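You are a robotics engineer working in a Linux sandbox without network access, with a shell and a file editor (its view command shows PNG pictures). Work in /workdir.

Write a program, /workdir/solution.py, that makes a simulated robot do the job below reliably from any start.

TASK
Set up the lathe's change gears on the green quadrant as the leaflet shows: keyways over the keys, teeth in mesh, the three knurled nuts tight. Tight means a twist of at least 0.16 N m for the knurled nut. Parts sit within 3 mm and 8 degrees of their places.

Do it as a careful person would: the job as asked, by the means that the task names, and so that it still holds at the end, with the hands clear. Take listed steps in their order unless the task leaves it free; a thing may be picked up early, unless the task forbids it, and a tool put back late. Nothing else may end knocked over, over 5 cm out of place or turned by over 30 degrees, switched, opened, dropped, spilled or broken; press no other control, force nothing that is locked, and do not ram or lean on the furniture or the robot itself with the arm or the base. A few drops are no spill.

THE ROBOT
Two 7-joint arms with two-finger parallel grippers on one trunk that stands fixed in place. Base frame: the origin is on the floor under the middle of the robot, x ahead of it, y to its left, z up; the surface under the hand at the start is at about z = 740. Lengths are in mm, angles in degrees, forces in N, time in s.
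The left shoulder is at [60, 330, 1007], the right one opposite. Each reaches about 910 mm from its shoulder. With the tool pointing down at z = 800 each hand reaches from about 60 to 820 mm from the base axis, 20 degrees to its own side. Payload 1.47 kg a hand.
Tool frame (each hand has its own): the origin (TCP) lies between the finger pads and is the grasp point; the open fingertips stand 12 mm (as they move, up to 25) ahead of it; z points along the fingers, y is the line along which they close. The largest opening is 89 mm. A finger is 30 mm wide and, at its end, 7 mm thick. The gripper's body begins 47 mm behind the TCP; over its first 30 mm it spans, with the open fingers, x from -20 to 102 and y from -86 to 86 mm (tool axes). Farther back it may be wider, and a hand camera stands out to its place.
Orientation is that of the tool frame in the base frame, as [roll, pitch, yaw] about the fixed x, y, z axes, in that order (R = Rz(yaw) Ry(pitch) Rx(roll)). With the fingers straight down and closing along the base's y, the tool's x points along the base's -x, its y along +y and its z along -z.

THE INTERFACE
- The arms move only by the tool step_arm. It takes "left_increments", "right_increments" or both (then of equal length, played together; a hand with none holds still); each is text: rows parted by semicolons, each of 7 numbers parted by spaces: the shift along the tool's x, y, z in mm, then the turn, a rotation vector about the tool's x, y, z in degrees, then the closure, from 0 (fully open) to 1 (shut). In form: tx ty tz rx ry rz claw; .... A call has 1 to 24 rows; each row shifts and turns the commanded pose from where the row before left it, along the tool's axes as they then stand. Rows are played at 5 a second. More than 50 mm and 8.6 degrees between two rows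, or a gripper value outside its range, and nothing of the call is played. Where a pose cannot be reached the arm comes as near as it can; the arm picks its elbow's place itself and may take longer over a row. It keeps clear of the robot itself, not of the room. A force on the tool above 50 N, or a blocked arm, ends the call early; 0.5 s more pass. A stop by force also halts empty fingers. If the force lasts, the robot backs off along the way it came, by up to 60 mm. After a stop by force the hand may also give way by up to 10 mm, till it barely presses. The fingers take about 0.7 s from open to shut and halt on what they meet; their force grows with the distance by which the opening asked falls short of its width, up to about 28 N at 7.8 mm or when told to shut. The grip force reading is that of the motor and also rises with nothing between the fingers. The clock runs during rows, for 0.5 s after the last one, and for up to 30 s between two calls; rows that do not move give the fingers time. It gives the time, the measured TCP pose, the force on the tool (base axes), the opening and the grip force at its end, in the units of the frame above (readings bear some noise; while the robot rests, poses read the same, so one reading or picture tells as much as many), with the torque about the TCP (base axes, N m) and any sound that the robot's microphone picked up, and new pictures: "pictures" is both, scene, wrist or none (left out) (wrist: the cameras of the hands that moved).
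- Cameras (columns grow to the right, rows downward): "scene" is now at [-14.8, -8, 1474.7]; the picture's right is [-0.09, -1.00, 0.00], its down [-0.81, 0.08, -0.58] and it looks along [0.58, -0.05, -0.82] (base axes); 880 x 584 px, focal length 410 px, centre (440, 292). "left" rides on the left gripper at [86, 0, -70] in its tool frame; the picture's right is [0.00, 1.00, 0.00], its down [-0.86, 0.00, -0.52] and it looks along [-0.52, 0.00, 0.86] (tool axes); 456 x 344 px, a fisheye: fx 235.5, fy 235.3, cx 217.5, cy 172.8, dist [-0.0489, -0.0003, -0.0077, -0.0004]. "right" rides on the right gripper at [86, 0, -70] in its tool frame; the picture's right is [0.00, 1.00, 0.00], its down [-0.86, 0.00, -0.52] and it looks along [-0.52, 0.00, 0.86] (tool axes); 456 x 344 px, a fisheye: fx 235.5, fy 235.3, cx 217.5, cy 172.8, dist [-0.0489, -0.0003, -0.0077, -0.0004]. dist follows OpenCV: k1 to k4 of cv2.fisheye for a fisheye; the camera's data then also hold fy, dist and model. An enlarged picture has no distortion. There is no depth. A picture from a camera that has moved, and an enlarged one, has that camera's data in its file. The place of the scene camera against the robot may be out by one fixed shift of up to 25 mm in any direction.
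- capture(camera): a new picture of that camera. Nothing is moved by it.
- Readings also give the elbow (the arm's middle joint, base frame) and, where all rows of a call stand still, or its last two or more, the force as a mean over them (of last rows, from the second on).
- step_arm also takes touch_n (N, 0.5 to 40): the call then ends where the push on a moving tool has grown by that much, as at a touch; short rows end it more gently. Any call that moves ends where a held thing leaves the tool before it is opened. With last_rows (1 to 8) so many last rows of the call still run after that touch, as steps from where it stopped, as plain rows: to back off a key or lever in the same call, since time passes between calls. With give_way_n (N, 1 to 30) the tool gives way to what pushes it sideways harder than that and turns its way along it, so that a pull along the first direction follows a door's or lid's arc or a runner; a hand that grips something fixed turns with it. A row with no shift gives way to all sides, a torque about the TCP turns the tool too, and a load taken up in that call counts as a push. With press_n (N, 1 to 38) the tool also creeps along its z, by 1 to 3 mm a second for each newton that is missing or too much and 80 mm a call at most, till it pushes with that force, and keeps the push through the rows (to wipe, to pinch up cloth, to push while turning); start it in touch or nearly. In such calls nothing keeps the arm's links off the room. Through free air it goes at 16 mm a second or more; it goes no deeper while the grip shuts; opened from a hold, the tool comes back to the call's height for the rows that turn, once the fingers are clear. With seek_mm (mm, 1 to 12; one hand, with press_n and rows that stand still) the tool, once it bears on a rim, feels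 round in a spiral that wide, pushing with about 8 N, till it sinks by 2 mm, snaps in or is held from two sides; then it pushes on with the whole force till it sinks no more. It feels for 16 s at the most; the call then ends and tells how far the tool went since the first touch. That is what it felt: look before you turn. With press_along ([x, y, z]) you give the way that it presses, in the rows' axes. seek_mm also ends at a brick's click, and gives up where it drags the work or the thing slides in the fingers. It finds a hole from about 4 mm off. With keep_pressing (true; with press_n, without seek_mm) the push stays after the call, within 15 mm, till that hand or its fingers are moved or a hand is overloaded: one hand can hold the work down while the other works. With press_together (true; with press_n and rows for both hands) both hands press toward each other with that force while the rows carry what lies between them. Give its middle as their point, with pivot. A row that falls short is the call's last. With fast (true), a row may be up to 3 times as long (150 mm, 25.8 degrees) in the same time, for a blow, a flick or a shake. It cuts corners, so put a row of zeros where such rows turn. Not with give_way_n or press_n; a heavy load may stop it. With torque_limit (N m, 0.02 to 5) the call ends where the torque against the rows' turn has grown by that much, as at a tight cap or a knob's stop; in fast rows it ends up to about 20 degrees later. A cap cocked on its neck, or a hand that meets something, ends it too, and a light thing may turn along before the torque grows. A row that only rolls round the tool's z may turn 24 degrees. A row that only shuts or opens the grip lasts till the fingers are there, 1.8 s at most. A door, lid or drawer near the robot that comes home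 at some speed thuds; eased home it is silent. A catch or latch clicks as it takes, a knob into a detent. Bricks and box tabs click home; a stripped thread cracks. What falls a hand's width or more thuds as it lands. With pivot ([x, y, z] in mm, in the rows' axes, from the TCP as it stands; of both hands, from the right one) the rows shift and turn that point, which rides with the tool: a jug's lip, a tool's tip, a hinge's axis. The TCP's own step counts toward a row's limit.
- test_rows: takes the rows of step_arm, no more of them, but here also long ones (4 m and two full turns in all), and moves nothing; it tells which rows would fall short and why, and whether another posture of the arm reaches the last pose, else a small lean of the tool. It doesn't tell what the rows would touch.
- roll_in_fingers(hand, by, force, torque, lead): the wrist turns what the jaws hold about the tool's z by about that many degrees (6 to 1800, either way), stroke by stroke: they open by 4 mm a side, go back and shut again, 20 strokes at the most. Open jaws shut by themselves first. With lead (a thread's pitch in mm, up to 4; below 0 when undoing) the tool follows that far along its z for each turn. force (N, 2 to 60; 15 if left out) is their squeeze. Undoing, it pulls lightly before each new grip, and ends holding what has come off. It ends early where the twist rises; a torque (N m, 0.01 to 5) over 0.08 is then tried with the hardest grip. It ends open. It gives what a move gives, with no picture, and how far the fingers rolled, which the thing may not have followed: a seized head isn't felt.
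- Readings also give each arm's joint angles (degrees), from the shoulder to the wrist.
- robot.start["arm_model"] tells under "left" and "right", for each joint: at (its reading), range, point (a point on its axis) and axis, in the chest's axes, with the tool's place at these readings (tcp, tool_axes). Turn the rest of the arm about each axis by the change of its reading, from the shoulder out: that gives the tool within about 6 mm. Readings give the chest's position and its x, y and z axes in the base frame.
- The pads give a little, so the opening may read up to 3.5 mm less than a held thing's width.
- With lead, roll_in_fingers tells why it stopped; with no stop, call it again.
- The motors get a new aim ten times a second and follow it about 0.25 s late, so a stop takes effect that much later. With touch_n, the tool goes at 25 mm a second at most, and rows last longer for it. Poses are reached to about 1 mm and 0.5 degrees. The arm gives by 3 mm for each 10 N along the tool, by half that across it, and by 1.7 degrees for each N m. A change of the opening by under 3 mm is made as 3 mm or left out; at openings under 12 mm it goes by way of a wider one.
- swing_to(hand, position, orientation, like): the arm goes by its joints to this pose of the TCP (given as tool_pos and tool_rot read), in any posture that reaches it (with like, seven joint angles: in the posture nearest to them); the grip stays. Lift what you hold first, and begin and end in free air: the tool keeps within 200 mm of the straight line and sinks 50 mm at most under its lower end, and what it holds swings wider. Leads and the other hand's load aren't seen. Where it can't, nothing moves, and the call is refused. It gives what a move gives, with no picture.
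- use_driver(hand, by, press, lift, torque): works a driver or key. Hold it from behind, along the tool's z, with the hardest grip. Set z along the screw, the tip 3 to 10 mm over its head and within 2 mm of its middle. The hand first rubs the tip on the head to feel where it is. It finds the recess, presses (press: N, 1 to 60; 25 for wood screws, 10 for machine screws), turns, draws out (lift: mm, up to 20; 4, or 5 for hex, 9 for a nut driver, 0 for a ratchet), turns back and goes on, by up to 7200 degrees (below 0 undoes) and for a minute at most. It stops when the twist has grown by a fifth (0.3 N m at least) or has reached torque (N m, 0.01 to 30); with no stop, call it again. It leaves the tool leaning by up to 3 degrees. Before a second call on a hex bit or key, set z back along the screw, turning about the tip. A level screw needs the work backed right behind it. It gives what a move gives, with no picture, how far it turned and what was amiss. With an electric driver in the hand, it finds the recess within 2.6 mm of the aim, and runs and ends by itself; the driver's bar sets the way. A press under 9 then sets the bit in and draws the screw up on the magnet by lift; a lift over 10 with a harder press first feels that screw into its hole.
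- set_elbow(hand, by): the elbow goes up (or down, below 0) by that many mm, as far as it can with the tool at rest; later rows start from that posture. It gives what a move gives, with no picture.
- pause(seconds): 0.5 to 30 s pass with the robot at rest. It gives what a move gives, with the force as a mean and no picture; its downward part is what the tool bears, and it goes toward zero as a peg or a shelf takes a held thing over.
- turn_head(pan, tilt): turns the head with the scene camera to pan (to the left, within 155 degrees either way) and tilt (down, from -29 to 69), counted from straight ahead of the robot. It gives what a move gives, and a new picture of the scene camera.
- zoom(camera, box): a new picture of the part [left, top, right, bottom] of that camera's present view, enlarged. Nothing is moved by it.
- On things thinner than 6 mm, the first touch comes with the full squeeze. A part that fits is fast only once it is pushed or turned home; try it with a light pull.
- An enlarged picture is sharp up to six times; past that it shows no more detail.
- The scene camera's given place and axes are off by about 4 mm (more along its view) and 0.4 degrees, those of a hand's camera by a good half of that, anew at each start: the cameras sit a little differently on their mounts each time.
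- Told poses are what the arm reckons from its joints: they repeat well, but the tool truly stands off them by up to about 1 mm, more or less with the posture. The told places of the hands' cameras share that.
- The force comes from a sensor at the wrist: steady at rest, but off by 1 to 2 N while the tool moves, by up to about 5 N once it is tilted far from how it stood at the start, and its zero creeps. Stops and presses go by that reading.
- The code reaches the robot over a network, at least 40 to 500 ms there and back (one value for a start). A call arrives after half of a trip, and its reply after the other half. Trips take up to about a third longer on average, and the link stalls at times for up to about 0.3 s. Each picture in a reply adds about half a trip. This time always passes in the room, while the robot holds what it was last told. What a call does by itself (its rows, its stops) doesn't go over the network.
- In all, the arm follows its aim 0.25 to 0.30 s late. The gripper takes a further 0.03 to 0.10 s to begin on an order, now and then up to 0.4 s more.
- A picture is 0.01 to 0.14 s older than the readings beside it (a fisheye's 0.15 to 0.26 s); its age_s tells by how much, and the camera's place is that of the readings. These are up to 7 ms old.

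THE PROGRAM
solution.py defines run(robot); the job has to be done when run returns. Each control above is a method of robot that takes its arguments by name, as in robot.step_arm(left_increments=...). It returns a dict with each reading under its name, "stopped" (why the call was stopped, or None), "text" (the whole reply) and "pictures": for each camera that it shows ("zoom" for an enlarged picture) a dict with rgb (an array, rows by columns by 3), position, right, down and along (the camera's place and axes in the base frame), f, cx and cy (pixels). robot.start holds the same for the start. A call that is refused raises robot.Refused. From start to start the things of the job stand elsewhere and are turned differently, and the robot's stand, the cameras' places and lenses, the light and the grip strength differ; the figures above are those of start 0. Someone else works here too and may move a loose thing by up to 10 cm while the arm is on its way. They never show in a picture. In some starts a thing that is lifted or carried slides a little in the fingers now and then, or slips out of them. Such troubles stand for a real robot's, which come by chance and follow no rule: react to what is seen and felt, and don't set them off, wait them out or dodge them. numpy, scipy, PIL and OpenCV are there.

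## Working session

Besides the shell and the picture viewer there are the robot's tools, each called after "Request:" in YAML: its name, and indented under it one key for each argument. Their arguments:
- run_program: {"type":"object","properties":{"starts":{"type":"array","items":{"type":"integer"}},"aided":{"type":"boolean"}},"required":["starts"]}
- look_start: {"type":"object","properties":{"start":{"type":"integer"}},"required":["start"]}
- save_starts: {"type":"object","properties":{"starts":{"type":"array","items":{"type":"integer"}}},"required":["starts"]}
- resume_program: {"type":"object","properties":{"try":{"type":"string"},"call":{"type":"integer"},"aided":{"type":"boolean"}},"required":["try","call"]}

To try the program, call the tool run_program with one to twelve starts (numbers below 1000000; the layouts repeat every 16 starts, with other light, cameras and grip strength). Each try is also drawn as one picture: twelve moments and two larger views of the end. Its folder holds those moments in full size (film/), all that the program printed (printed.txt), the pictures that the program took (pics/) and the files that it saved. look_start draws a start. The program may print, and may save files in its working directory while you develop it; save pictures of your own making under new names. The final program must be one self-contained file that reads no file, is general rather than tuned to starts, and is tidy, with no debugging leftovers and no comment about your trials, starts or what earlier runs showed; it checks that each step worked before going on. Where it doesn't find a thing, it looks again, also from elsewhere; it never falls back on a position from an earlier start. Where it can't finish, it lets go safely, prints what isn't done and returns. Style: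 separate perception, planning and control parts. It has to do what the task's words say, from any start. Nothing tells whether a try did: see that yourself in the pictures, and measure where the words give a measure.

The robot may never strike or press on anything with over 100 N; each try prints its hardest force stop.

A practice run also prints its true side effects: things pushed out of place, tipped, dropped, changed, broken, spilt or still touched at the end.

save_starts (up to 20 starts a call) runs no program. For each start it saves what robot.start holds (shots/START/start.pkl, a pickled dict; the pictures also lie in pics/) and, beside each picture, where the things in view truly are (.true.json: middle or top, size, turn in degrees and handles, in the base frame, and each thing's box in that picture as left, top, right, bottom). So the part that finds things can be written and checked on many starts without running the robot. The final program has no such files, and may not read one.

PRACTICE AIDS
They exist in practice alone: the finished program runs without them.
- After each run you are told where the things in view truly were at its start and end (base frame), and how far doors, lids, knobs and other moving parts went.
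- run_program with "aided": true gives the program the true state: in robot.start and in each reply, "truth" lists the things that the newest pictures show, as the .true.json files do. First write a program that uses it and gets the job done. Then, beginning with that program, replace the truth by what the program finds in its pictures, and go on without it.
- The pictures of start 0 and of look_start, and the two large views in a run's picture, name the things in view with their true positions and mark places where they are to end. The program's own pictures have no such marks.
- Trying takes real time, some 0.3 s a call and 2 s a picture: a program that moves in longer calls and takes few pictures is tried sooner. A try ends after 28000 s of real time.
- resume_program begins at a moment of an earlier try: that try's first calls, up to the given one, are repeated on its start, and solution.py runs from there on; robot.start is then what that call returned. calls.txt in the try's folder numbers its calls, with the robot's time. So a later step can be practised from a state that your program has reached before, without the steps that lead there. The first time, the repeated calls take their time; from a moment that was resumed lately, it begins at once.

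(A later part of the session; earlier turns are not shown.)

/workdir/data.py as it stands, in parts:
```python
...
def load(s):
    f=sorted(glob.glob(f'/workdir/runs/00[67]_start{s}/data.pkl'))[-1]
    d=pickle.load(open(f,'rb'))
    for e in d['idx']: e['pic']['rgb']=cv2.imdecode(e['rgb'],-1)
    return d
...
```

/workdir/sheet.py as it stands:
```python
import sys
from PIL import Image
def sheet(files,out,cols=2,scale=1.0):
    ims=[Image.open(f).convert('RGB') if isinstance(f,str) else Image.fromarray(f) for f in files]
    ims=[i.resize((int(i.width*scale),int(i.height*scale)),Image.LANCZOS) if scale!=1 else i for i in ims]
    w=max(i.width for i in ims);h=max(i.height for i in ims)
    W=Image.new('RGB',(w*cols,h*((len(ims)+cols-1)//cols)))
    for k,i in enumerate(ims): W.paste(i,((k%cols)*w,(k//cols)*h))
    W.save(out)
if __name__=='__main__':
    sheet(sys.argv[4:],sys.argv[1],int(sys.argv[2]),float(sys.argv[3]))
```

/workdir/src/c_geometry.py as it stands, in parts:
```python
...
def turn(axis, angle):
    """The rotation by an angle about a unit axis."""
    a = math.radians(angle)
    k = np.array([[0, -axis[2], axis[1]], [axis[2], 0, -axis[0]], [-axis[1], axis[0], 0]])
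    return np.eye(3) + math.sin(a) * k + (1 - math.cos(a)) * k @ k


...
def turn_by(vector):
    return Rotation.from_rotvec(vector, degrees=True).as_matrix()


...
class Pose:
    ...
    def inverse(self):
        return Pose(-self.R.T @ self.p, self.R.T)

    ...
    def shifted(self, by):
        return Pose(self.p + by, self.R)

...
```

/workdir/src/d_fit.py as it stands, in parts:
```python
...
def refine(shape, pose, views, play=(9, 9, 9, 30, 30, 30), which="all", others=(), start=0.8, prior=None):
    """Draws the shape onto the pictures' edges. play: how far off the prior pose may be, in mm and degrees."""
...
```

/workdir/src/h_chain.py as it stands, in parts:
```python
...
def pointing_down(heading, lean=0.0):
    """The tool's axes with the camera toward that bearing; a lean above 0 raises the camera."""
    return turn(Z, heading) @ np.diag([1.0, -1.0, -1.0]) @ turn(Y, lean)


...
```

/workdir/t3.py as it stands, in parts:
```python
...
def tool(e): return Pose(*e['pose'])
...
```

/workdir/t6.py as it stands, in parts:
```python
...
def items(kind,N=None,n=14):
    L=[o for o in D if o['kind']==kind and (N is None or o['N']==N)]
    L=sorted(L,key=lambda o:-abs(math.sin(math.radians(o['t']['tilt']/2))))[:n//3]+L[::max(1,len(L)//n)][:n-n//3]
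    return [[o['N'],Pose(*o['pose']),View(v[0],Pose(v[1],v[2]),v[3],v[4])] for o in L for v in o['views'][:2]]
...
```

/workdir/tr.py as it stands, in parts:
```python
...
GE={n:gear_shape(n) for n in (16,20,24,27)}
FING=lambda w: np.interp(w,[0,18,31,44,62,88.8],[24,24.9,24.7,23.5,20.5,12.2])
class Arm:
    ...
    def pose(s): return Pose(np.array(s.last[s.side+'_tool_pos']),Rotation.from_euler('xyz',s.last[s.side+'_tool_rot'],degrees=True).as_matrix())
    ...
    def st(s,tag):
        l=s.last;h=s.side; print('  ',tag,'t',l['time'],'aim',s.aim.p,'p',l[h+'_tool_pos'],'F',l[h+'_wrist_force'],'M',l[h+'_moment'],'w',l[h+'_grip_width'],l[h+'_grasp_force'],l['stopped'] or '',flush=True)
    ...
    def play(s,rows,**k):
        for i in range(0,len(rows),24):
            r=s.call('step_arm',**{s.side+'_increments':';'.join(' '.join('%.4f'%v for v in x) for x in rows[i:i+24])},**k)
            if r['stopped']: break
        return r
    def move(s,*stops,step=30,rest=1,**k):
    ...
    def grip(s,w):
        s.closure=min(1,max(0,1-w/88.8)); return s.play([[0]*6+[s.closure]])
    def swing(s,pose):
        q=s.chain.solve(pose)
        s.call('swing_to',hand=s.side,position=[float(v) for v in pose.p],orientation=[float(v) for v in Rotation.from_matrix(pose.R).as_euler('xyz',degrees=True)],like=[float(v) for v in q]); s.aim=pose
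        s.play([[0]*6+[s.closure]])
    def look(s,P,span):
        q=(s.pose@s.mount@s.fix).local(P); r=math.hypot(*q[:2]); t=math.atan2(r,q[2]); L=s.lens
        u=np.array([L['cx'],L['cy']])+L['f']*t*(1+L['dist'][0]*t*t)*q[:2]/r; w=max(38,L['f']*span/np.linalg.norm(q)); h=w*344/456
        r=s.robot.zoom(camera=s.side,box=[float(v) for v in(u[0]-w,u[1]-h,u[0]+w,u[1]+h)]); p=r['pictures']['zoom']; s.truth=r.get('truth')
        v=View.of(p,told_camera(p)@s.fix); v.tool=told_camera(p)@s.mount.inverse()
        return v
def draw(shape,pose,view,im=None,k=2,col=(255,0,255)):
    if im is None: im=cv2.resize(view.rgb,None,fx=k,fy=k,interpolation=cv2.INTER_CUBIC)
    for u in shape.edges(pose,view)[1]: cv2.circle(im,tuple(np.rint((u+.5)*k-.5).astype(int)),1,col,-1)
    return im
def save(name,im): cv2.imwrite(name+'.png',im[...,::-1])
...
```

View /workdir/my/a.png

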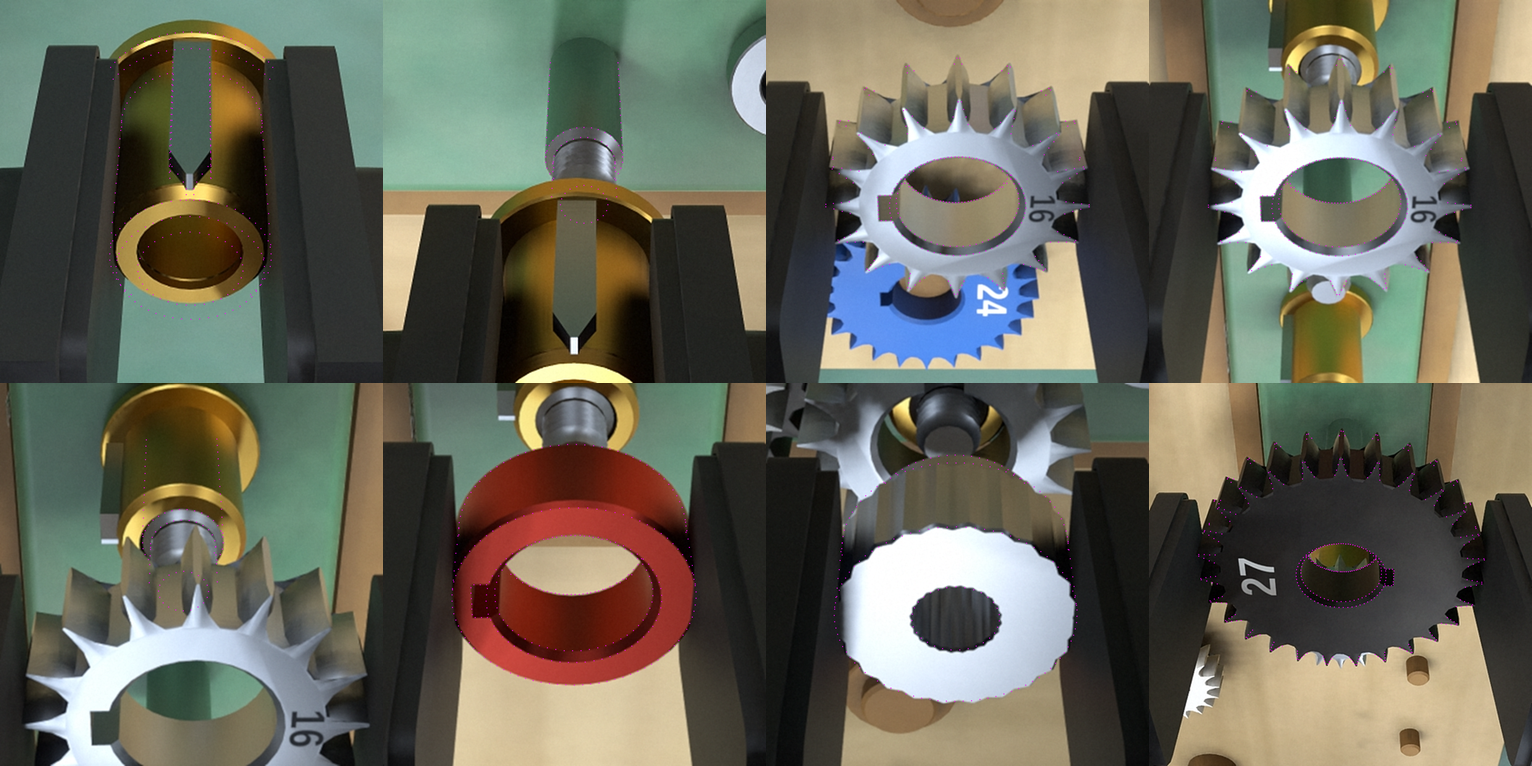

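View /workdir/my/b.png

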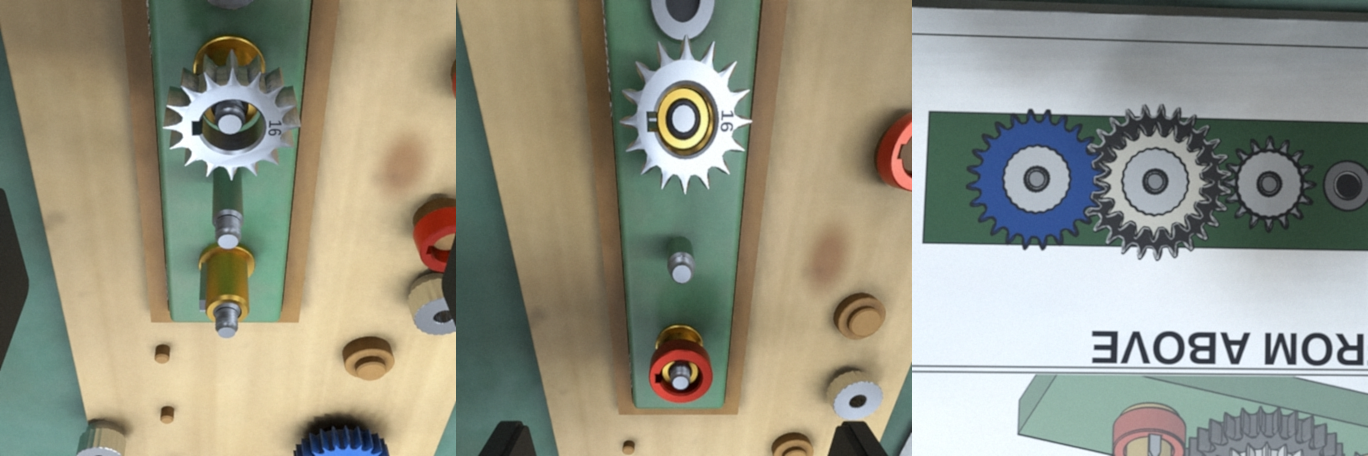

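```bash
cd /workdir/runs/009_start0; grep -n "" calls.txt | sed -n '88,112p' | cut -c1-150; python - <<'E'
import cv2
im=cv2.imread('leaf.png'); cv2.imwrite('../../my/a.png',cv2.resize(im[90:270,40:400],None,fx=3.5,fy=3.5,interpolation=cv2.INTER_CUBIC))
E
```

```text
88:88 145.0 s swing_to
89:89 146.0 s step_arm
90:90 147.6 s step_arm
91:91 147.9 s zoom
92:92 148.4 s zoom
93:93 151.6 s step_arm
94:94 153.0 s step_arm
95:95 154.2 s step_arm
96:96 155.8 s step_arm
97:97 157.4 s step_arm
98:98 157.7 s zoom
99:99 158.9 s step_arm
100:100 161.4 s swing_to
101:101 162.4 s step_arm
102:102 163.8 s step_arm
103:103 164.1 s zoom
104:104 165.7 s step_arm
105:105 167.3 s step_arm
106:106 169.1 s step_arm
107:107 170.9 s step_arm
108:108 171.1 s zoom
109:109 173.9 s step_arm
110:110 174.2 s zoom
111:111 174.7 s zoom
112:112 176.9 s step_arm
```

View /workdir/my/a.png

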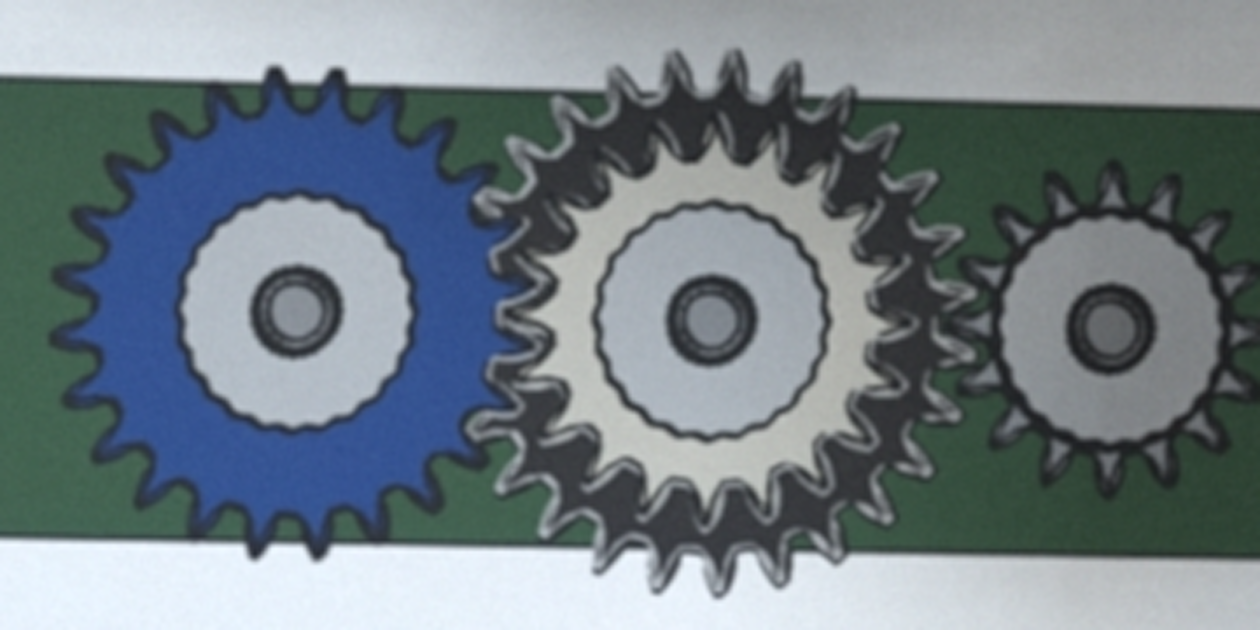

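```bash
cd /workdir; cat > solution.py <<'E'
import sys; exec(open('/workdir/tr.py').read())
def run(robot):
    sys.stdout=open('log.txt','w',buffering=1)
    print([k for k in robot.start])
    if 'right_tool_pos' not in robot.start or 'arm_model' not in robot.start:
        s0=pickle.load(open('/workdir/shots/0/start.pkl','rb')); robot.start.update({k:v for k,v in robot.step_arm(right_increments='0 0 0 0 0 0 1').items()}); robot.start['arm_model']=s0['arm_model']
    a=Arm(robot,'right'); a.aim=Pose(np.array([540.29,23.34,838.24]),pointing_down(90)); a.closure=1; a.fix=Pose(np.array([-1.51,.16,3.03]),turn_by([-.17,0,0]))
    a.move(a.aim.shifted(-Z*18),step=6,rest=2)
    for k in range(22):
        a.move(a.aim.shifted(-Z*(1 if k<12 else 1.5)),rest=3); l=a.last
        print('foot %.1f'%(a.aim.p[2]-26.24),l['right_tool_pos'],l['right_tool_rot'],l['right_mean force'],l['right_moment'],l['right_grip_width'],l.get('sound',''))
        if l['right_mean force'][2]>30: break
    v=a.look(np.array([540,23,785]),30); save('x1',v.rgb); print([u for u in a.truth if abs(u['centre'][0]-540)<5 and abs(u['centre'][1]-23)<5])
    a.grip(46); a.move(a.aim.shifted(Z*70)); a.grip(88)
    for k,(y,z) in enumerate(((-20,930),(-150,930),(-150,860))):
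        d=(z-740)*.51
        a.swing(Pose(np.array([650+d,y,z]),pointing_down(180,-30))); save('leaf%d'%k,a.look(np.array([712+d,y,z]),50).rgb)
E
```

```text
(no output)
```

Request:
resume_program:
  try: "009_start0"
  call: 111
  aided: true

```text
start 0: the program ran to its end; ended at 229 s after 36 calls; force stops 0; side effects: none; picture: runs/010_start0/film.png
truly, at the start (base frame, mm): keyed bush middle [438.0, 228.0, 752.0], turned 135.0 degrees; keyed bush middle [452.0, 145.0, 752.0], turned -102.0 degrees; keyed bush middle [432.0, -101.0, 752.0], turned 70.0 degrees; small steel gear middle [610.0, -145.0, 766.0], turned -90.0 degrees; large iron gear middle [605.0, 185.0, 766.0], turned -90.0 degrees; white nylon gear middle [610.0, 95.0, 766.0], turned -90.0 degrees; blue nylon gear middle [605.0, -225.0, 766.0], turned -90.0 degrees; spacer collar middle [627.0, 15.0, 766.0], turned -90.0 degrees; spacer collar middle [627.0, -55.0, 766.0], turned -90.0 degrees; knurled nut middle [474.0, -218.0, 761.0], turned -35.0 degrees; knurled nut middle [633.0, -98.0, 761.0], turned 9.0 degrees; knurled nut middle [554.0, -288.0, 747.0], turned -103.0 degrees; orange t-shirt middle [534.0, -422.0, 777.0], its own corners (two of the hem, then the upper outer ends) [[462.0, -421.0, 741.0], [533.0, -408.0, 742.0], [586.0, -511.0, 741.0], [485.0, -348.0, 742.0]], the middle of its top edge [623.0, -433.0, 745.0], 18% lying open; gear quadrant middle [540.0, -20.0, 777.0], turned -90.0 degrees; change gears kit board middle [565.0, -20.0, 752.0], turned -90.0 degrees; gear train leaflet middle [792.0, -15.0, 873.0], turned -93.0 degrees
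truly, at the end (base frame, mm): keyed bush middle [541.0, 23.0, 780.0], turned -90.0 degrees; keyed bush middle [413.0, 183.0, 752.0], turned -99.0 degrees; keyed bush middle [541.0, -64.0, 780.0], turned -90.0 degrees; small steel gear middle [541.0, 24.0, 794.0], turned -89.0 degrees; large iron gear middle [605.0, 185.0, 766.0], turned -90.0 degrees; white nylon gear middle [610.0, 95.0, 766.0], turned -90.0 degrees; blue nylon gear middle [605.0, -225.0, 766.0], turned -90.0 degrees; spacer collar middle [627.0, 15.0, 766.0], turned -90.0 degrees; spacer collar middle [627.0, -55.0, 766.0], turned -90.0 degrees; knurled nut middle [474.0, -218.0, 761.0], turned -35.0 degrees; knurled nut middle [633.0, -98.0, 761.0], turned 9.0 degrees; knurled nut middle [554.0, -288.0, 747.0], turned -103.0 degrees; gear train leaflet middle [792.0, -15.0, 873.0], turned -93.0 degrees; change gears kit board middle [565.0, -20.0, 752.0], turned -90.0 degrees; gear quadrant middle [540.0, -20.0, 777.0], turned -90.0 degrees; orange t-shirt middle [534.0, -422.0, 777.0], its own corners (two of the hem, then the upper outer ends) [[462.0, -421.0, 741.0], [533.0, -408.0, 742.0], [586.0, -511.0, 741.0], [485.0, -348.0, 742.0]], the middle of its top edge [623.0, -433.0, 745.0], 18% lying open
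```

```bash
cd /workdir/runs/010_start0; cut -c1-250 log.txt; python ../../sheet.py ../../my/a.png 2 1.4 x1.png leaf0.png leaf1.png leaf2.png
```

```text
['stopped', 'text', 'time', 'left_tool_pos', 'left_tool_rot', 'left_wrist_force', 'left_moment', 'left_grip_width', 'left_grasp_force', 'left_joint angles', 'left_elbow', 'right_tool_pos', 'right_tool_rot', 'right_wrist_force', 'right_moment', 'right
foot 793.0 [540.3, 23.2, 819.4] [179.7, 0.0, 90.6] [0.33, -0.06, -0.55] [0.02, 0.04, 0.0] 36.0 
foot 792.0 [540.1, 23.3, 818.3] [179.7, 0.0, 90.6] [0.31, -0.06, -0.45] [-0.02, 0.05, 0.0] 36.0 
foot 791.0 [540.2, 23.2, 817.2] [179.7, 0.0, 90.6] [0.29, 0.04, -0.34] [0.0, 0.03, 0.0] 36.0 
foot 790.0 [540.4, 23.4, 817.2] [179.7, 0.0, 90.6] [0.25, -0.04, 1.97] [-0.03, 0.09, 0.0] 36.0 
foot 789.0 [540.4, 23.4, 817.2] [179.8, 0.0, 90.6] [-0.19, -0.41, 4.38] [0.02, 0.13, 0.01] 36.0 
foot 788.0 [540.5, 23.5, 817.2] [179.8, 0.0, 90.6] [-0.85, -1.01, 6.08] [-0.03, 0.15, 0.01] 36.0 
foot 787.0 [540.6, 23.4, 817.2] [179.7, -0.1, 90.6] [-1.02, -0.39, 7.2] [0.01, 0.17, 0.0] 36.0 
foot 786.0 [540.7, 23.5, 817.2] [179.7, -0.1, 90.6] [-1.52, -0.74, 8.66] [-0.03, 0.21, 0.0] 36.0 
foot 785.0 [540.8, 23.6, 817.2] [179.8, -0.1, 90.6] [-2.17, -1.28, 10.35] [0.0, 0.27, 0.01] 36.0 
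foot 784.0 [540.9, 23.6, 817.2] [179.6, -0.1, 90.6] [-1.39, -1.45, 11.35] [0.0, 0.25, 0.01] 36.0 
foot 783.0 [541.1, 23.8, 816.8] [179.6, -0.1, 90.6] [-1.62, -1.66, 12.35] [-0.06, 0.24, 0.01] 36.0 
foot 782.0 [541.3, 24.0, 816.7] [179.6, -0.1, 90.6] [-1.79, -1.81, 12.76] [-0.06, 0.22, 0.01] 36.0 
foot 780.5 [541.6, 24.2, 816.1] [179.6, -0.1, 90.6] [-2.88, -2.63, 15.11] [-0.06, 0.28, 0.0] 36.0 
foot 779.0 [541.7, 24.4, 815.6] [179.6, -0.2, 90.6] [-3.28, -2.23, 16.54] [-0.06, 0.3, 0.0] 36.0 
foot 777.5 [541.7, 24.6, 814.3] [179.6, -0.2, 90.6] [-3.89, -2.53, 17.54] [-0.08, 0.33, 0.0] 36.3 
foot 776.0 [541.7, 24.8, 812.7] [179.5, -0.2, 90.6] [-3.36, -2.13, 16.62] [-0.02, 0.23, -0.01] 36.3 
foot 774.5 [541.8, 25.0, 811.2] [179.6, -0.2, 90.6] [-2.58, -1.56, 15.16] [-0.02, 0.26, -0.01] 36.3 
foot 773.0 [542.0, 25.2, 809.9] [179.6, -0.2, 90.6] [-2.63, -1.5, 15.08] [-0.05, 0.28, -0.02] 36.3 
foot 771.5 [542.0, 25.3, 807.9] [179.6, -0.2, 90.6] [-2.4, -1.36, 15.15] [-0.05, 0.25, -0.01] 36.0 
foot 770.0 [542.1, 25.3, 807.8] [179.5, -0.3, 90.6] [-2.56, -0.72, 16.06] [-0.03, 0.28, -0.02] 36.0 
foot 768.5 [542.0, 25.6, 805.2] [179.5, -0.3, 90.6] [-2.58, -0.4, 15.27] [-0.01, 0.24, -0.02] 36.0 
foot 767.0 [541.9, 25.6, 803.5] [179.5, -0.3, 90.6] [-2.5, -0.55, 15.15] [-0.02, 0.23, -0.02] 36.0 
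[{'name': 'keyed bush', 'centre': [541.0, 24.0, 780.0], 'size': [22.0, 22.0, 24.0], 'yaw': -90.0, 'tilt': 0, 'foot_top_z': [768.0, 791.0]}, {'name': 'small steel gear', 'centre': [542.0, 24.0, 795.0], 'size': [36.0, 36.0, 10.0], 'yaw': -89.0, 'tilt':
```

View /workdir/my/a.png

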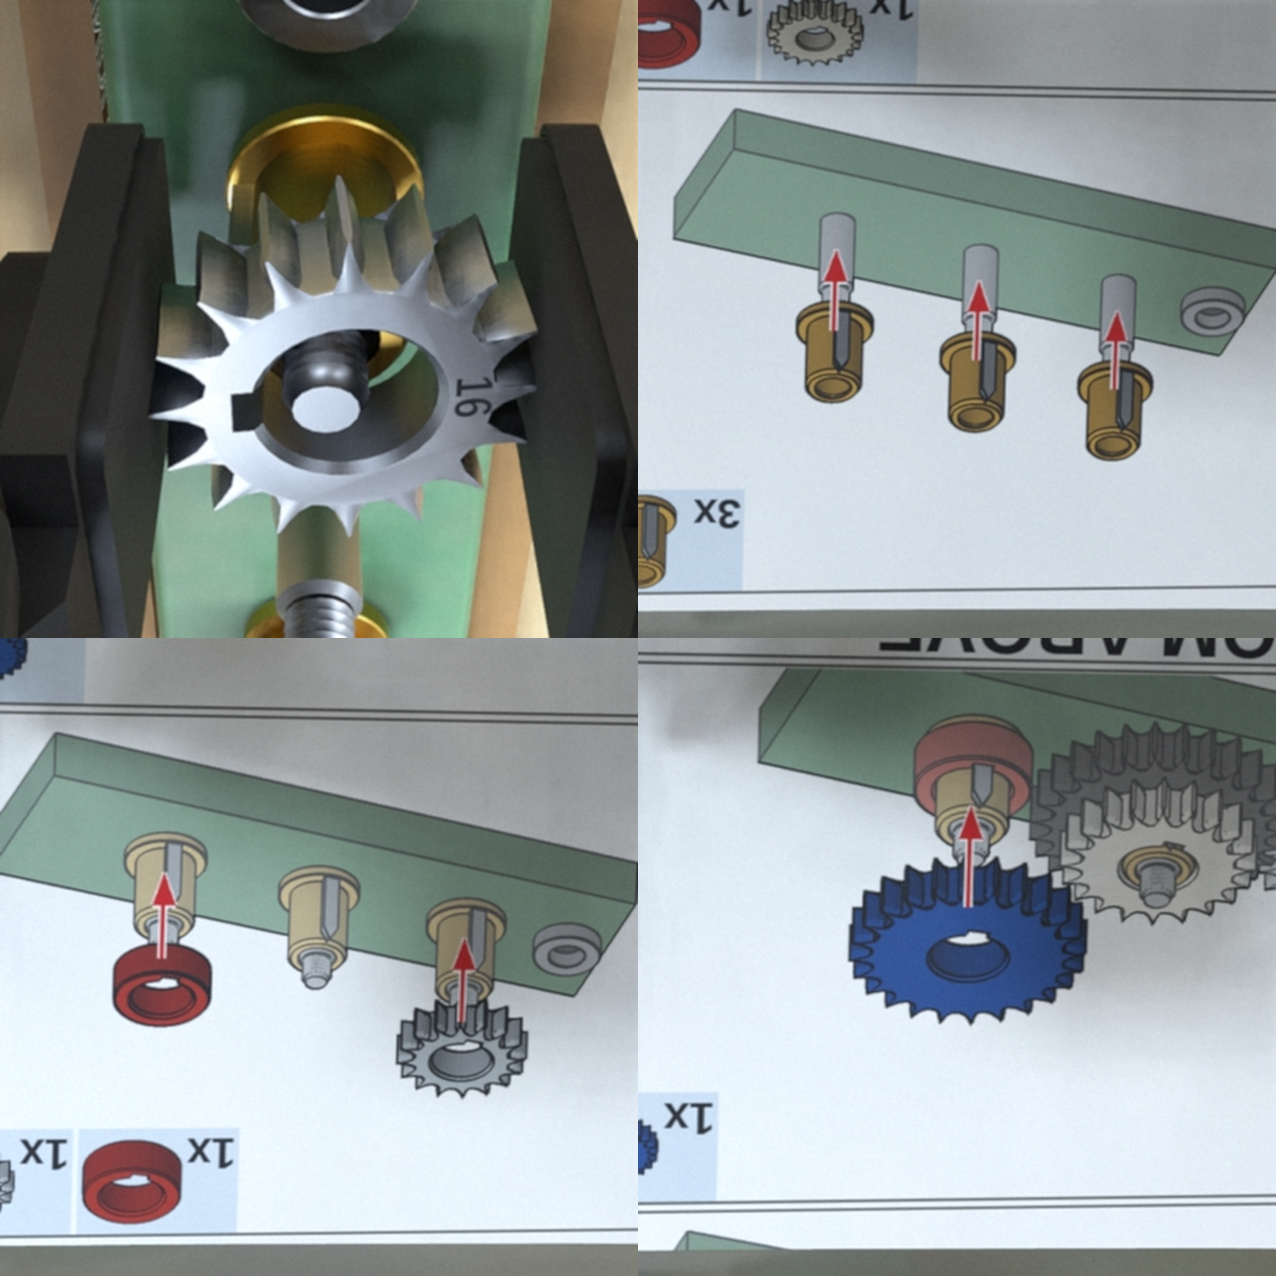

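```bash
cd /workdir; cat >> tr.py <<'E'
def resumed(robot,side,closure=1):
    if 'arm_model' not in robot.start: robot.start['arm_model']=pickle.load(open('/workdir/shots/0/start.pkl','rb'))['arm_model']
    a=Arm(robot,side); a.closure=closure; return a
def screens(a,v): v.screens=[(v.tool@Pose(np.array([0,sg*(a.width/2+7),FING(a.width)-30])),np.array([15.5,6.5,30.5])) for sg in(1,-1)]
E
cat > solution.py <<'E'
import sys; exec(open('/workdir/tr.py').read())
def run(robot):
    sys.stdout=open('log.txt','w',buffering=1)
    a=resumed(robot,'right'); a.aim=Pose(np.array([540.29,23.34,838.24]),pointing_down(90)); a.fix=Pose(np.array([-1.51,.16,3.03]),turn_by([-.17,0,0]))
    sh=GE[16]; held=a.aim.inverse()@Pose(np.array([540.29,23.34,812]),turn(Z,180)); bush=Pose(np.array([540,23,768.]),turn(Z,180))
    for k,(dx,dy,mode) in enumerate([(-.6,0,0),(-.6,0,0),(-1.1,0,0),(-.2,0,0),(-.6,.7,0),(-.6,-.7,0),(.2,0,0),(-1.6,0,0),(-.6,1.3,0),(.7,0,1),(.7,0,2),(-.6,1.3,1)]):
        a.move(Pose(bush.p+[0,-12,46],turn(Z,180))@held.inverse(),step=12,rest=2)
        v=a.look(bush.p+[0,-3,38],34); screens(a,v)
        f=refine(sh,v.tool@held,[v],(2,2,2,3,3,5)); h=v.tool.inverse()@f.pose; d=h.p-held.p; held=h
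        g=refine(BUSH,bush,[v],(2,2,.01,.01,.01,5),others=[(sh,f.pose)]); bush=g.pose; save('k%d'%k,draw(BUSH,bush,v,draw(sh,f.pose,v)))
        print(k,dx,dy,mode,'held',d,'tilt %.1f q %.2f'%(f.pose.tilt,f.quality),'bush',bush.p,'hd %.1f q %.2f'%(bush.heading%360,g.quality))
        goal=lambda z:Pose(np.r_[bush.p[:2]+[dx,dy],z],bush.R)@held.inverse()
        a.move(goal(812),goal(798),step=8,rest=2); e=goal(798).p-a.pose.p; e[2]=0
        a.move(goal(794).shifted(e),step=2,rest=2); print('    err',e,'then',goal(794).p-a.pose.p)
        if mode==0: a.move(goal(769).shifted(e),step=2.5,touch_n=6)
        else:
            a.move(goal(769).shifted(e),step=2.5,touch_n=3); print('    touch %.1f'%(a.pose@held).p[2])
            r=a.play([[0]*6+[1]]*(20 if mode==1 else 3),**(dict(press_n=7,give_way_n=1.5) if mode==1 else dict(press_n=9,seek_mm=2))); a.aim=a.pose; print({k:v for k,v in r.items() if not k.startswith(('left','right','chest','text','truth'))})
        print('    foot',(a.pose@held).p-[*bush.p[:2],0],a.last['right_wrist_force'],a.last['time'])
        a.move(Pose(np.r_[a.aim.p[:2],840],a.aim.R),step=4,touch_n=8)
E
```

```text
(no output)
```

Request:
resume_program:
  try: "009_start0"
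  call: 111
  aided: true

```text
start 0: the program ran to its end; ended at 323 s after 75 calls; force stops 0; side effects: cg is still touched; picture: runs/011_start0/film.png
truly, at the start (base frame, mm): keyed bush middle [438.0, 228.0, 752.0], turned 135.0 degrees; keyed bush middle [452.0, 145.0, 752.0], turned -102.0 degrees; keyed bush middle [432.0, -101.0, 752.0], turned 70.0 degrees; small steel gear middle [610.0, -145.0, 766.0], turned -90.0 degrees; large iron gear middle [605.0, 185.0, 766.0], turned -90.0 degrees; white nylon gear middle [610.0, 95.0, 766.0], turned -90.0 degrees; blue nylon gear middle [605.0, -225.0, 766.0], turned -90.0 degrees; spacer collar middle [627.0, 15.0, 766.0], turned -90.0 degrees; spacer collar middle [627.0, -55.0, 766.0], turned -90.0 degrees; knurled nut middle [474.0, -218.0, 761.0], turned -35.0 degrees; knurled nut middle [633.0, -98.0, 761.0], turned 9.0 degrees; knurled nut middle [554.0, -288.0, 747.0], turned -103.0 degrees; orange t-shirt middle [534.0, -422.0, 777.0], its own corners (two of the hem, then the upper outer ends) [[462.0, -421.0, 741.0], [533.0, -408.0, 742.0], [586.0, -511.0, 741.0], [485.0, -348.0, 742.0]], the middle of its top edge [623.0, -433.0, 745.0], 18% lying open; gear quadrant middle [540.0, -20.0, 777.0], turned -90.0 degrees; change gears kit board middle [565.0, -20.0, 752.0], turned -90.0 degrees; gear train leaflet middle [792.0, -15.0, 873.0], turned -93.0 degrees
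truly, at the end (base frame, mm): keyed bush middle [539.0, 23.0, 798.0], turned -70.0 degrees; keyed bush middle [413.0, 183.0, 752.0], turned -99.0 degrees; keyed bush middle [540.0, -65.0, 780.0], turned -90.0 degrees; small steel gear middle [539.0, 23.0, 808.0], turned -68.0 degrees; large iron gear middle [605.0, 185.0, 766.0], turned -90.0 degrees; white nylon gear middle [610.0, 95.0, 766.0], turned -90.0 degrees; blue nylon gear middle [605.0, -225.0, 766.0], turned -90.0 degrees; spacer collar middle [627.0, 15.0, 766.0], turned -90.0 degrees; spacer collar middle [627.0, -55.0, 766.0], turned -90.0 degrees; knurled nut middle [474.0, -218.0, 761.0], turned -35.0 degrees; knurled nut middle [633.0, -98.0, 761.0], turned 9.0 degrees; knurled nut middle [554.0, -288.0, 747.0], turned -103.0 degrees; gear quadrant middle [540.0, -20.0, 777.0], turned -90.0 degrees; change gears kit board middle [565.0, -20.0, 752.0], turned -90.0 degrees; gear train leaflet middle [792.0, -15.0, 873.0], turned -93.0 degrees
```

```bash
cd /workdir/runs/011_start0; cut -c1-330 log.txt | sed 's/(right hand): the force on the tool changed.*//'
```

```text
0 -0.6 0 0 held [-0.07  0.15  0.19] tilt 0.1 q 0.71 bush [539.93  23.38 768.  ] hd 180.8 q 0.61
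    err [-0.48  0.5   0.  ] then [0.32 0.   0.03]
   STOP stopped in row 6 
    foot [  0.16   0.53 788.17] [0.1, -0.1, 0.3] 182.7
1 -0.6 0 0 held [-0.06 -0.    0.19] tilt 0.9 q 0.72 bush [539.73  23.12 768.  ] hd 179.5 q 0.05
    err [-0.36  0.04  0.  ] then [ 0.44  0.84 -0.19]
   STOP stopped in row 6 
    foot [  0.55   0.11 787.8 ] [0.2, 0.3, 0.5] 193.4
2 -1.1 0 0 held [ 0.21  0.02 -0.14] tilt 0.8 q 0.72 bush [539.81  22.07 768.  ] hd 180.6 q 0.05
    err [-0.32  0.43  0.  ] then [-0.02 -0.57 -0.14]
   STOP stopped in row 5 
    foot [ -0.2    0.66 789.64] [2.4, 1.8, -1.7] 203.6
3 -0.2 0 0 held [ 0.13 -0.01 -0.09] tilt 0.4 q 0.71 bush [540.52  23.38 768.  ] hd 183.0 q 0.58
    err [-0.14 -0.05  0.  ] then [-0.24  0.15 -0.63]
   STOP stopped in row 5 
    foot [  0.02  -0.47 789.93] [0.1, 0.2, -0.5] 213.5
4 -0.6 0.7 0 held [ 0.07 -0.01 -0.06] tilt 0.3 q 0.70 bush [540.06  23.21 768.  ] hd 187.3 q 0.58
    err [0.03 0.12 0.  ] then [ 0.03  0.32 -0.19]
   STOP stopped in row 5 
    foot [ -0.18   0.47 789.79] [0.0, -0.3, 0.0] 223.4
5 -0.6 -0.7 0 held [-0.02 -0.02  0.07] tilt 0.4 q 0.70 bush [540.3  23.6 768. ] hd 181.2 q 0.60
    err [0.58 0.05 0.  ] then [-0.62  0.05 -0.02]
   STOP stopped in row 5 
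    foot [  0.14  -0.75 789.92] [-0.1, -0.3, 0.3] 233.5
6 0.2 0 0 held [-0.01  0.01 -0.02] tilt 0.3 q 0.71 bush [540.16  23.4  768.  ] hd 185.0 q 0.57
    err [0.67 0.57 0.  ] then [-0.43 -0.13  0.56]
   STOP stopped in row 4 
    foot [  0.97   0.58 791.04] [-0.1, -0.1, 0.4] 243.0
7 -1.6 0 0 held [ 0.04 -0.01 -0.11] tilt 0.2 q 0.71 bush [540.29  23.58 768.  ] hd 185.5 q 0.58
    err [0.61 0.99 0.  ] then [ 0.11 -0.91 -0.05]
   STOP stopped in row 5 
    foot [ -0.77   0.91 790.05] [0.0, -0.1, -0.1] 252.9
8 -0.6 1.3 0 held [-0.03  0.    0.  ] tilt 0.5 q 0.69 bush [540.37  23.81 768.  ] hd 195.2 q 0.56
    err [1.52 0.7  0.  ] then [-0.78 -0.4  -0.04]
   STOP stopped in row 4 
    foot [  0.2    0.92 790.95] [-0.1, -1.0, -0.1] 263.0
9 0.7 0 1 held [0.97 0.35 1.76] tilt 2.3 q 0.36 bush [540.49  23.8  768.  ] hd 196.3 q 0.56
    err [0.98 0.3  0.  ] then [0.38 0.4  0.22]
   STOP stopped in row 4 
    touch 790.7
{'stopped': None, 'time': 277.8, 'head pan, tilt': [-5.3, 54.6], 'pictures': {}}
    foot [  0.25   0.53 789.79] [-0.7, 1.0, 6.3] 277.8
10 0.7 0 2 held [ 0.23 -0.37  1.06] tilt 4.7 q 0.64 bush [540.17  23.49 768.  ] hd 193.4 q 0.58
    err [0.52 1.99 0.  ] then [0.42 0.29 3.79]
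   STOP stopped in row 2 
    touch 789.6
{'stopped': None, 'time': 306.4, 'the right tool went since the first touch': [-0.2, -0.8, -2.3], 'head pan, tilt': [-5.3, 54.6], 'pictures': {}}
    foot [  0.13  -0.62 787.3 ] [2.4, 3.1, 6.5] 306.4
   STOP stopped in row 3 
11 -0.6 1.3 1 held [-0.24  0.33  0.77] tilt 3.8 q 0.16 bush [540.17  23.6  768.  ] hd 200.0 q 0.09
    err [-0.22  0.43  0.  ] then [-0.42  0.33 -5.57]
   STOP stopped in row 5 
    touch 786.3
{'stopped': None, 'time': 320.7, 'head pan, tilt': [-5.3, 54.6], 'pictures': {}}
    foot [ -0.16  -0.7  786.04] [0.2, 0.5, 7.1] 320.7
```

```bash
cd /workdir; cat > solution.py <<'E'
import sys; exec(open('/workdir/tr.py').read())
def run(robot):
    sys.stdout=open('log.txt','w',buffering=1)
    a=resumed(robot,'right'); a.aim=Pose(np.array([540.29,23.34,838.24]),pointing_down(90)); a.fix=Pose(np.array([-1.51,.16,3.03]),turn_by([-.17,0,0]))
    def pr(off):
        l=a.last; print('aim %.1f foot %.1f'%(a.aim.p[2]-off,a.pose.p[2]-off),l['right_tool_pos'][:2],l['right_tool_rot'],l['right_mean force'],l['right_moment'],l['right_grip_width'],[k for k in l if 'ound' in k])
    def tr(n):
        v=a.look(np.array([540,23,785]),26); save(n,v.rgb); print([(u['centre'],u['yaw'],u['tilt']) for u in a.truth if abs(u['centre'][0]-540)<5 and abs(u['centre'][1]-23)<5])
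    a.move(a.aim.shifted([-.9,0,-18]),step=6,rest=2)
    for k in range(16):
        a.move(a.aim.shifted(-Z*(1 if k<8 else 1.5)),rest=3); pr(26.24)
        if a.last['right_mean force'][2]>12.5: break
    tr('x1'); a.move(Pose(a.aim.p*[1,1,0]+Z*a.pose.p[2],a.aim.R)); a.grip(46); tr('x2'); a.move(Pose(np.array([540,23.3,850]),a.aim.R)); a.grip(19); a.swing(Pose(np.array([540,23.3,850]),pointing_down(180)))
    a.move(a.aim.shifted(-Z*40),step=5,touch_n=3); a.st('touch')
    for k in range(22):
        a.move(a.aim.shifted(-Z*1.5),rest=3); pr(34.9)
        if a.last['right_mean force'][2]>36: break
    tr('x3'); a.move(a.aim.shifted(Z*50)); tr('x4')
E
```

```text
(no output)
```

Request:
resume_program:
  try: "009_start0"
  call: 111
  aided: true

```text
start 0: the program ran to its end; ended at 250 s after 47 calls; force stops 0; side effects: none; picture: runs/012_start0/film.png
truly, at the start (base frame, mm): keyed bush middle [438.0, 228.0, 752.0], turned 135.0 degrees; keyed bush middle [452.0, 145.0, 752.0], turned -102.0 degrees; keyed bush middle [432.0, -101.0, 752.0], turned 70.0 degrees; small steel gear middle [610.0, -145.0, 766.0], turned -90.0 degrees; large iron gear middle [605.0, 185.0, 766.0], turned -90.0 degrees; white nylon gear middle [610.0, 95.0, 766.0], turned -90.0 degrees; blue nylon gear middle [605.0, -225.0, 766.0], turned -90.0 degrees; spacer collar middle [627.0, 15.0, 766.0], turned -90.0 degrees; spacer collar middle [627.0, -55.0, 766.0], turned -90.0 degrees; knurled nut middle [474.0, -218.0, 761.0], turned -35.0 degrees; knurled nut middle [633.0, -98.0, 761.0], turned 9.0 degrees; knurled nut middle [554.0, -288.0, 747.0], turned -103.0 degrees; orange t-shirt middle [534.0, -422.0, 777.0], its own corners (two of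 the hem, then the upper outer ends) [[462.0, -421.0, 741.0], [533.0, -408.0, 742.0], [586.0, -511.0, 741.0], [485.0, -348.0, 742.0]], the middle of its top edge [623.0, -433.0, 745.0], 18% lying open; gear quadrant middle [540.0, -20.0, 777.0], turned -90.0 degrees; change gears kit board middle [565.0, -20.0, 752.0], turned -90.0 degrees; gear train leaflet middle [792.0, -15.0, 873.0], turned -93.0 degrees
truly, at the end (base frame, mm): keyed bush middle [540.0, 23.0, 780.0], turned -90.0 degrees; keyed bush middle [413.0, 183.0, 752.0], turned -99.0 degrees; keyed bush middle [541.0, -64.0, 780.0], turned -90.0 degrees; small steel gear middle [540.0, 23.0, 786.0], turned -90.0 degrees; large iron gear middle [605.0, 185.0, 766.0], turned -90.0 degrees; white nylon gear middle [610.0, 95.0, 766.0], turned -90.0 degrees; blue nylon gear middle [605.0, -225.0, 766.0], turned -90.0 degrees; spacer collar middle [627.0, 15.0, 766.0], turned -90.0 degrees; spacer collar middle [627.0, -55.0, 766.0], turned -90.0 degrees; knurled nut middle [474.0, -218.0, 761.0], turned -35.0 degrees; knurled nut middle [633.0, -98.0, 761.0], turned 9.0 degrees; knurled nut middle [554.0, -288.0, 747.0], turned -103.0 degrees; gear quadrant middle [540.0, -20.0, 777.0], turned -90.0 degrees; change gears kit board middle [565.0, -20.0, 752.0], turned -90.0 degrees; gear train leaflet middle [792.0, -15.0, 873.0], turned -93.0 degrees
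```

```bash
cd /workdir/runs/012_start0; cut -c1-200 log.txt | sed 's/(right hand): the force on the tool changed.*//'; python ../../sheet.py ../../my/a.png 4 0.85 x1.png x2.png x3.png x4.png
```

```text
aim 793.0 foot 793.1 [539.4, 23.2] [179.7, 0.0, 90.6] [0.36, 0.0, -0.48] [0.02, 0.03, 0.0] 36.0 []
aim 792.0 foot 792.0 [539.3, 23.2] [179.7, 0.0, 90.6] [0.36, -0.16, -0.56] [0.04, 0.04, 0.0] 36.0 []
aim 791.0 foot 791.0 [539.4, 23.3] [179.7, 0.0, 90.6] [0.36, -0.14, -0.36] [0.04, 0.06, 0.0] 36.0 []
aim 790.0 foot 789.7 [539.4, 23.2] [179.7, 0.0, 90.6] [0.48, 0.02, -0.06] [0.03, 0.06, 0.0] 36.0 []
aim 789.0 foot 789.7 [539.5, 23.2] [179.7, 0.0, 90.6] [-0.2, -0.46, 1.95] [-0.02, 0.05, 0.0] 36.0 []
aim 788.0 foot 789.7 [539.5, 23.2] [179.7, 0.0, 90.6] [-0.71, -0.94, 4.12] [0.0, 0.08, 0.0] 36.0 []
aim 787.0 foot 789.2 [539.8, 23.4] [179.6, 0.0, 90.6] [-0.73, -1.04, 4.83] [0.0, 0.07, 0.0] 36.0 []
aim 786.0 foot 789.1 [539.8, 23.4] [179.6, -0.1, 90.6] [-0.28, 0.11, 4.96] [0.03, 0.09, 0.0] 36.0 []
aim 784.5 foot 788.5 [539.8, 23.8] [179.6, -0.1, 90.6] [-0.48, -0.05, 5.73] [0.03, 0.11, 0.0] 36.0 []
aim 783.0 foot 788.4 [539.9, 23.8] [179.6, -0.1, 90.6] [-1.96, -1.23, 8.61] [0.01, 0.11, 0.0] 36.0 []
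aim 781.5 foot 788.4 [540.3, 24.0] [179.6, -0.1, 90.6] [-3.04, -2.05, 11.46] [0.0, 0.16, 0.01] 36.0 []
aim 780.0 foot 787.8 [540.3, 24.0] [179.5, -0.1, 90.6] [-2.31, -2.22, 12.16] [-0.03, 0.12, 0.0] 36.0 []
aim 778.5 foot 786.2 [540.3, 24.1] [179.5, -0.1, 90.6] [-2.05, -1.97, 11.95] [-0.04, 0.16, -0.01] 36.0 []
aim 777.0 foot 786.2 [540.4, 24.2] [179.5, -0.1, 90.6] [-3.22, -3.0, 14.54] [-0.06, 0.16, -0.01] 36.0 []
[([540.0, 23.0, 780.0], -90.0, 0), ([541.0, 23.0, 791.0], -89.0, 0)]
[([540.0, 23.0, 780.0], -90.0, 0), ([540.0, 23.0, 791.0], -90.0, 0)]
   STOP stopped in row 8 
   touch t 211.5 aim [540.   23.3 821.7] p [540.4, 23.6, 821.7] F [0.3, -0.3, 0.3] M [0.01, 0.04, -0.01] w 18.9 0.0 stopped in row 8 
aim 785.3 foot 786.7 [540.5, 23.9] [180.0, 0.2, 179.7] [0.31, -0.27, 2.0] [0.02, 0.03, -0.01] 18.9 []
aim 783.8 foot 786.7 [540.4, 23.9] [180.0, 0.2, 179.7] [-0.73, -0.94, 5.46] [-0.02, 0.09, 0.0] 18.9 []
aim 782.3 foot 786.7 [540.5, 23.8] [179.9, 0.2, 179.7] [-1.17, -0.59, 6.86] [-0.02, 0.1, -0.01] 18.9 []
aim 780.8 foot 786.7 [540.5, 23.9] [179.9, 0.4, 179.7] [-1.11, -1.19, 9.42] [-0.02, 0.09, -0.01] 18.9 []
aim 779.3 foot 786.6 [540.5, 24.0] [179.9, 0.4, 179.7] [-1.68, -1.67, 10.89] [-0.05, 0.11, -0.01] 19.2 []
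aim 777.8 foot 786.4 [540.6, 24.2] [179.9, 0.4, 179.7] [-3.03, -2.66, 13.92] [-0.1, 0.12, 0.0] 19.5 []
aim 776.3 foot 786.4 [540.7, 24.3] [179.9, 0.4, 179.7] [-3.92, -3.37, 15.75] [-0.1, 0.16, -0.01] 19.5 []
aim 774.8 foot 784.1 [541.9, 25.9] [179.6, 0.3, 179.9] [-2.32, -1.73, 15.22] [-0.04, 0.13, 0.02] 19.5 []
aim 773.3 foot 784.0 [541.9, 25.9] [179.6, 0.4, -179.9] [-1.87, -0.82, 15.89] [-0.03, 0.11, -0.01] 19.2 []
aim 771.8 foot 783.9 [541.9, 25.9] [179.6, 0.4, -179.9] [-2.22, -1.23, 17.57] [-0.04, 0.2, -0.01] 19.2 []
aim 770.3 foot 783.9 [542.0, 26.1] [179.6, 0.3, -179.9] [-3.5, -2.05, 20.61] [-0.13, 0.23, -0.01] 19.5 []
aim 768.8 foot 782.4 [542.2, 26.6] [179.8, 0.5, -179.8] [-4.03, -2.58, 21.87] [-0.1, 0.26, -0.02] 18.3 []
aim 767.3 foot 781.4 [542.1, 26.1] [179.7, 0.5, 179.9] [-4.13, -2.32, 21.88] [-0.12, 0.22, -0.03] 19.5 []
aim 765.8 foot 781.3 [542.2, 26.2] [179.8, 0.5, 179.9] [-5.21, -3.39, 24.07] [-0.18, 0.28, -0.03] 20.1 []
aim 764.3 foot 781.2 [542.6, 25.5] [179.8, 0.3, -180.0] [-6.12, -4.11, 25.9] [0.0, 0.36, -0.02] 16.7 []
aim 762.8 foot 781.0 [542.7, 25.0] [179.9, 0.3, 179.8] [-6.49, -5.89, 28.18] [-0.22, 0.3, 0.0] 16.1 []
aim 761.3 foot 780.9 [542.7, 25.0] [179.9, 0.3, 179.8] [-7.57, -6.73, 30.84] [-0.26, 0.31, 0.0] 16.4 []
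aim 759.8 foot 780.9 [542.7, 25.1] [180.0, 0.3, 179.8] [-8.37, -7.25, 32.51] [-0.31, 0.33, -0.01] 16.4 []
aim 758.3 foot 780.9 [542.8, 25.1] [180.0, 0.3, 179.8] [-9.79, -8.29, 35.67] [-0.34, 0.4, -0.01] 16.7 []
aim 756.8 foot 780.9 [542.8, 25.2] [180.0, 0.3, 179.8] [-10.62, -8.9, 37.37] [-0.35, 0.39, -0.02] 16.7 []
[([541.0, 24.0, 780.0], -91.0, 0), ([541.0, 24.0, 786.0], -90.0, 1)]
[([540.0, 23.0, 780.0], -90.0, 0), ([540.0, 23.0, 786.0], -90.0, 1)]
```

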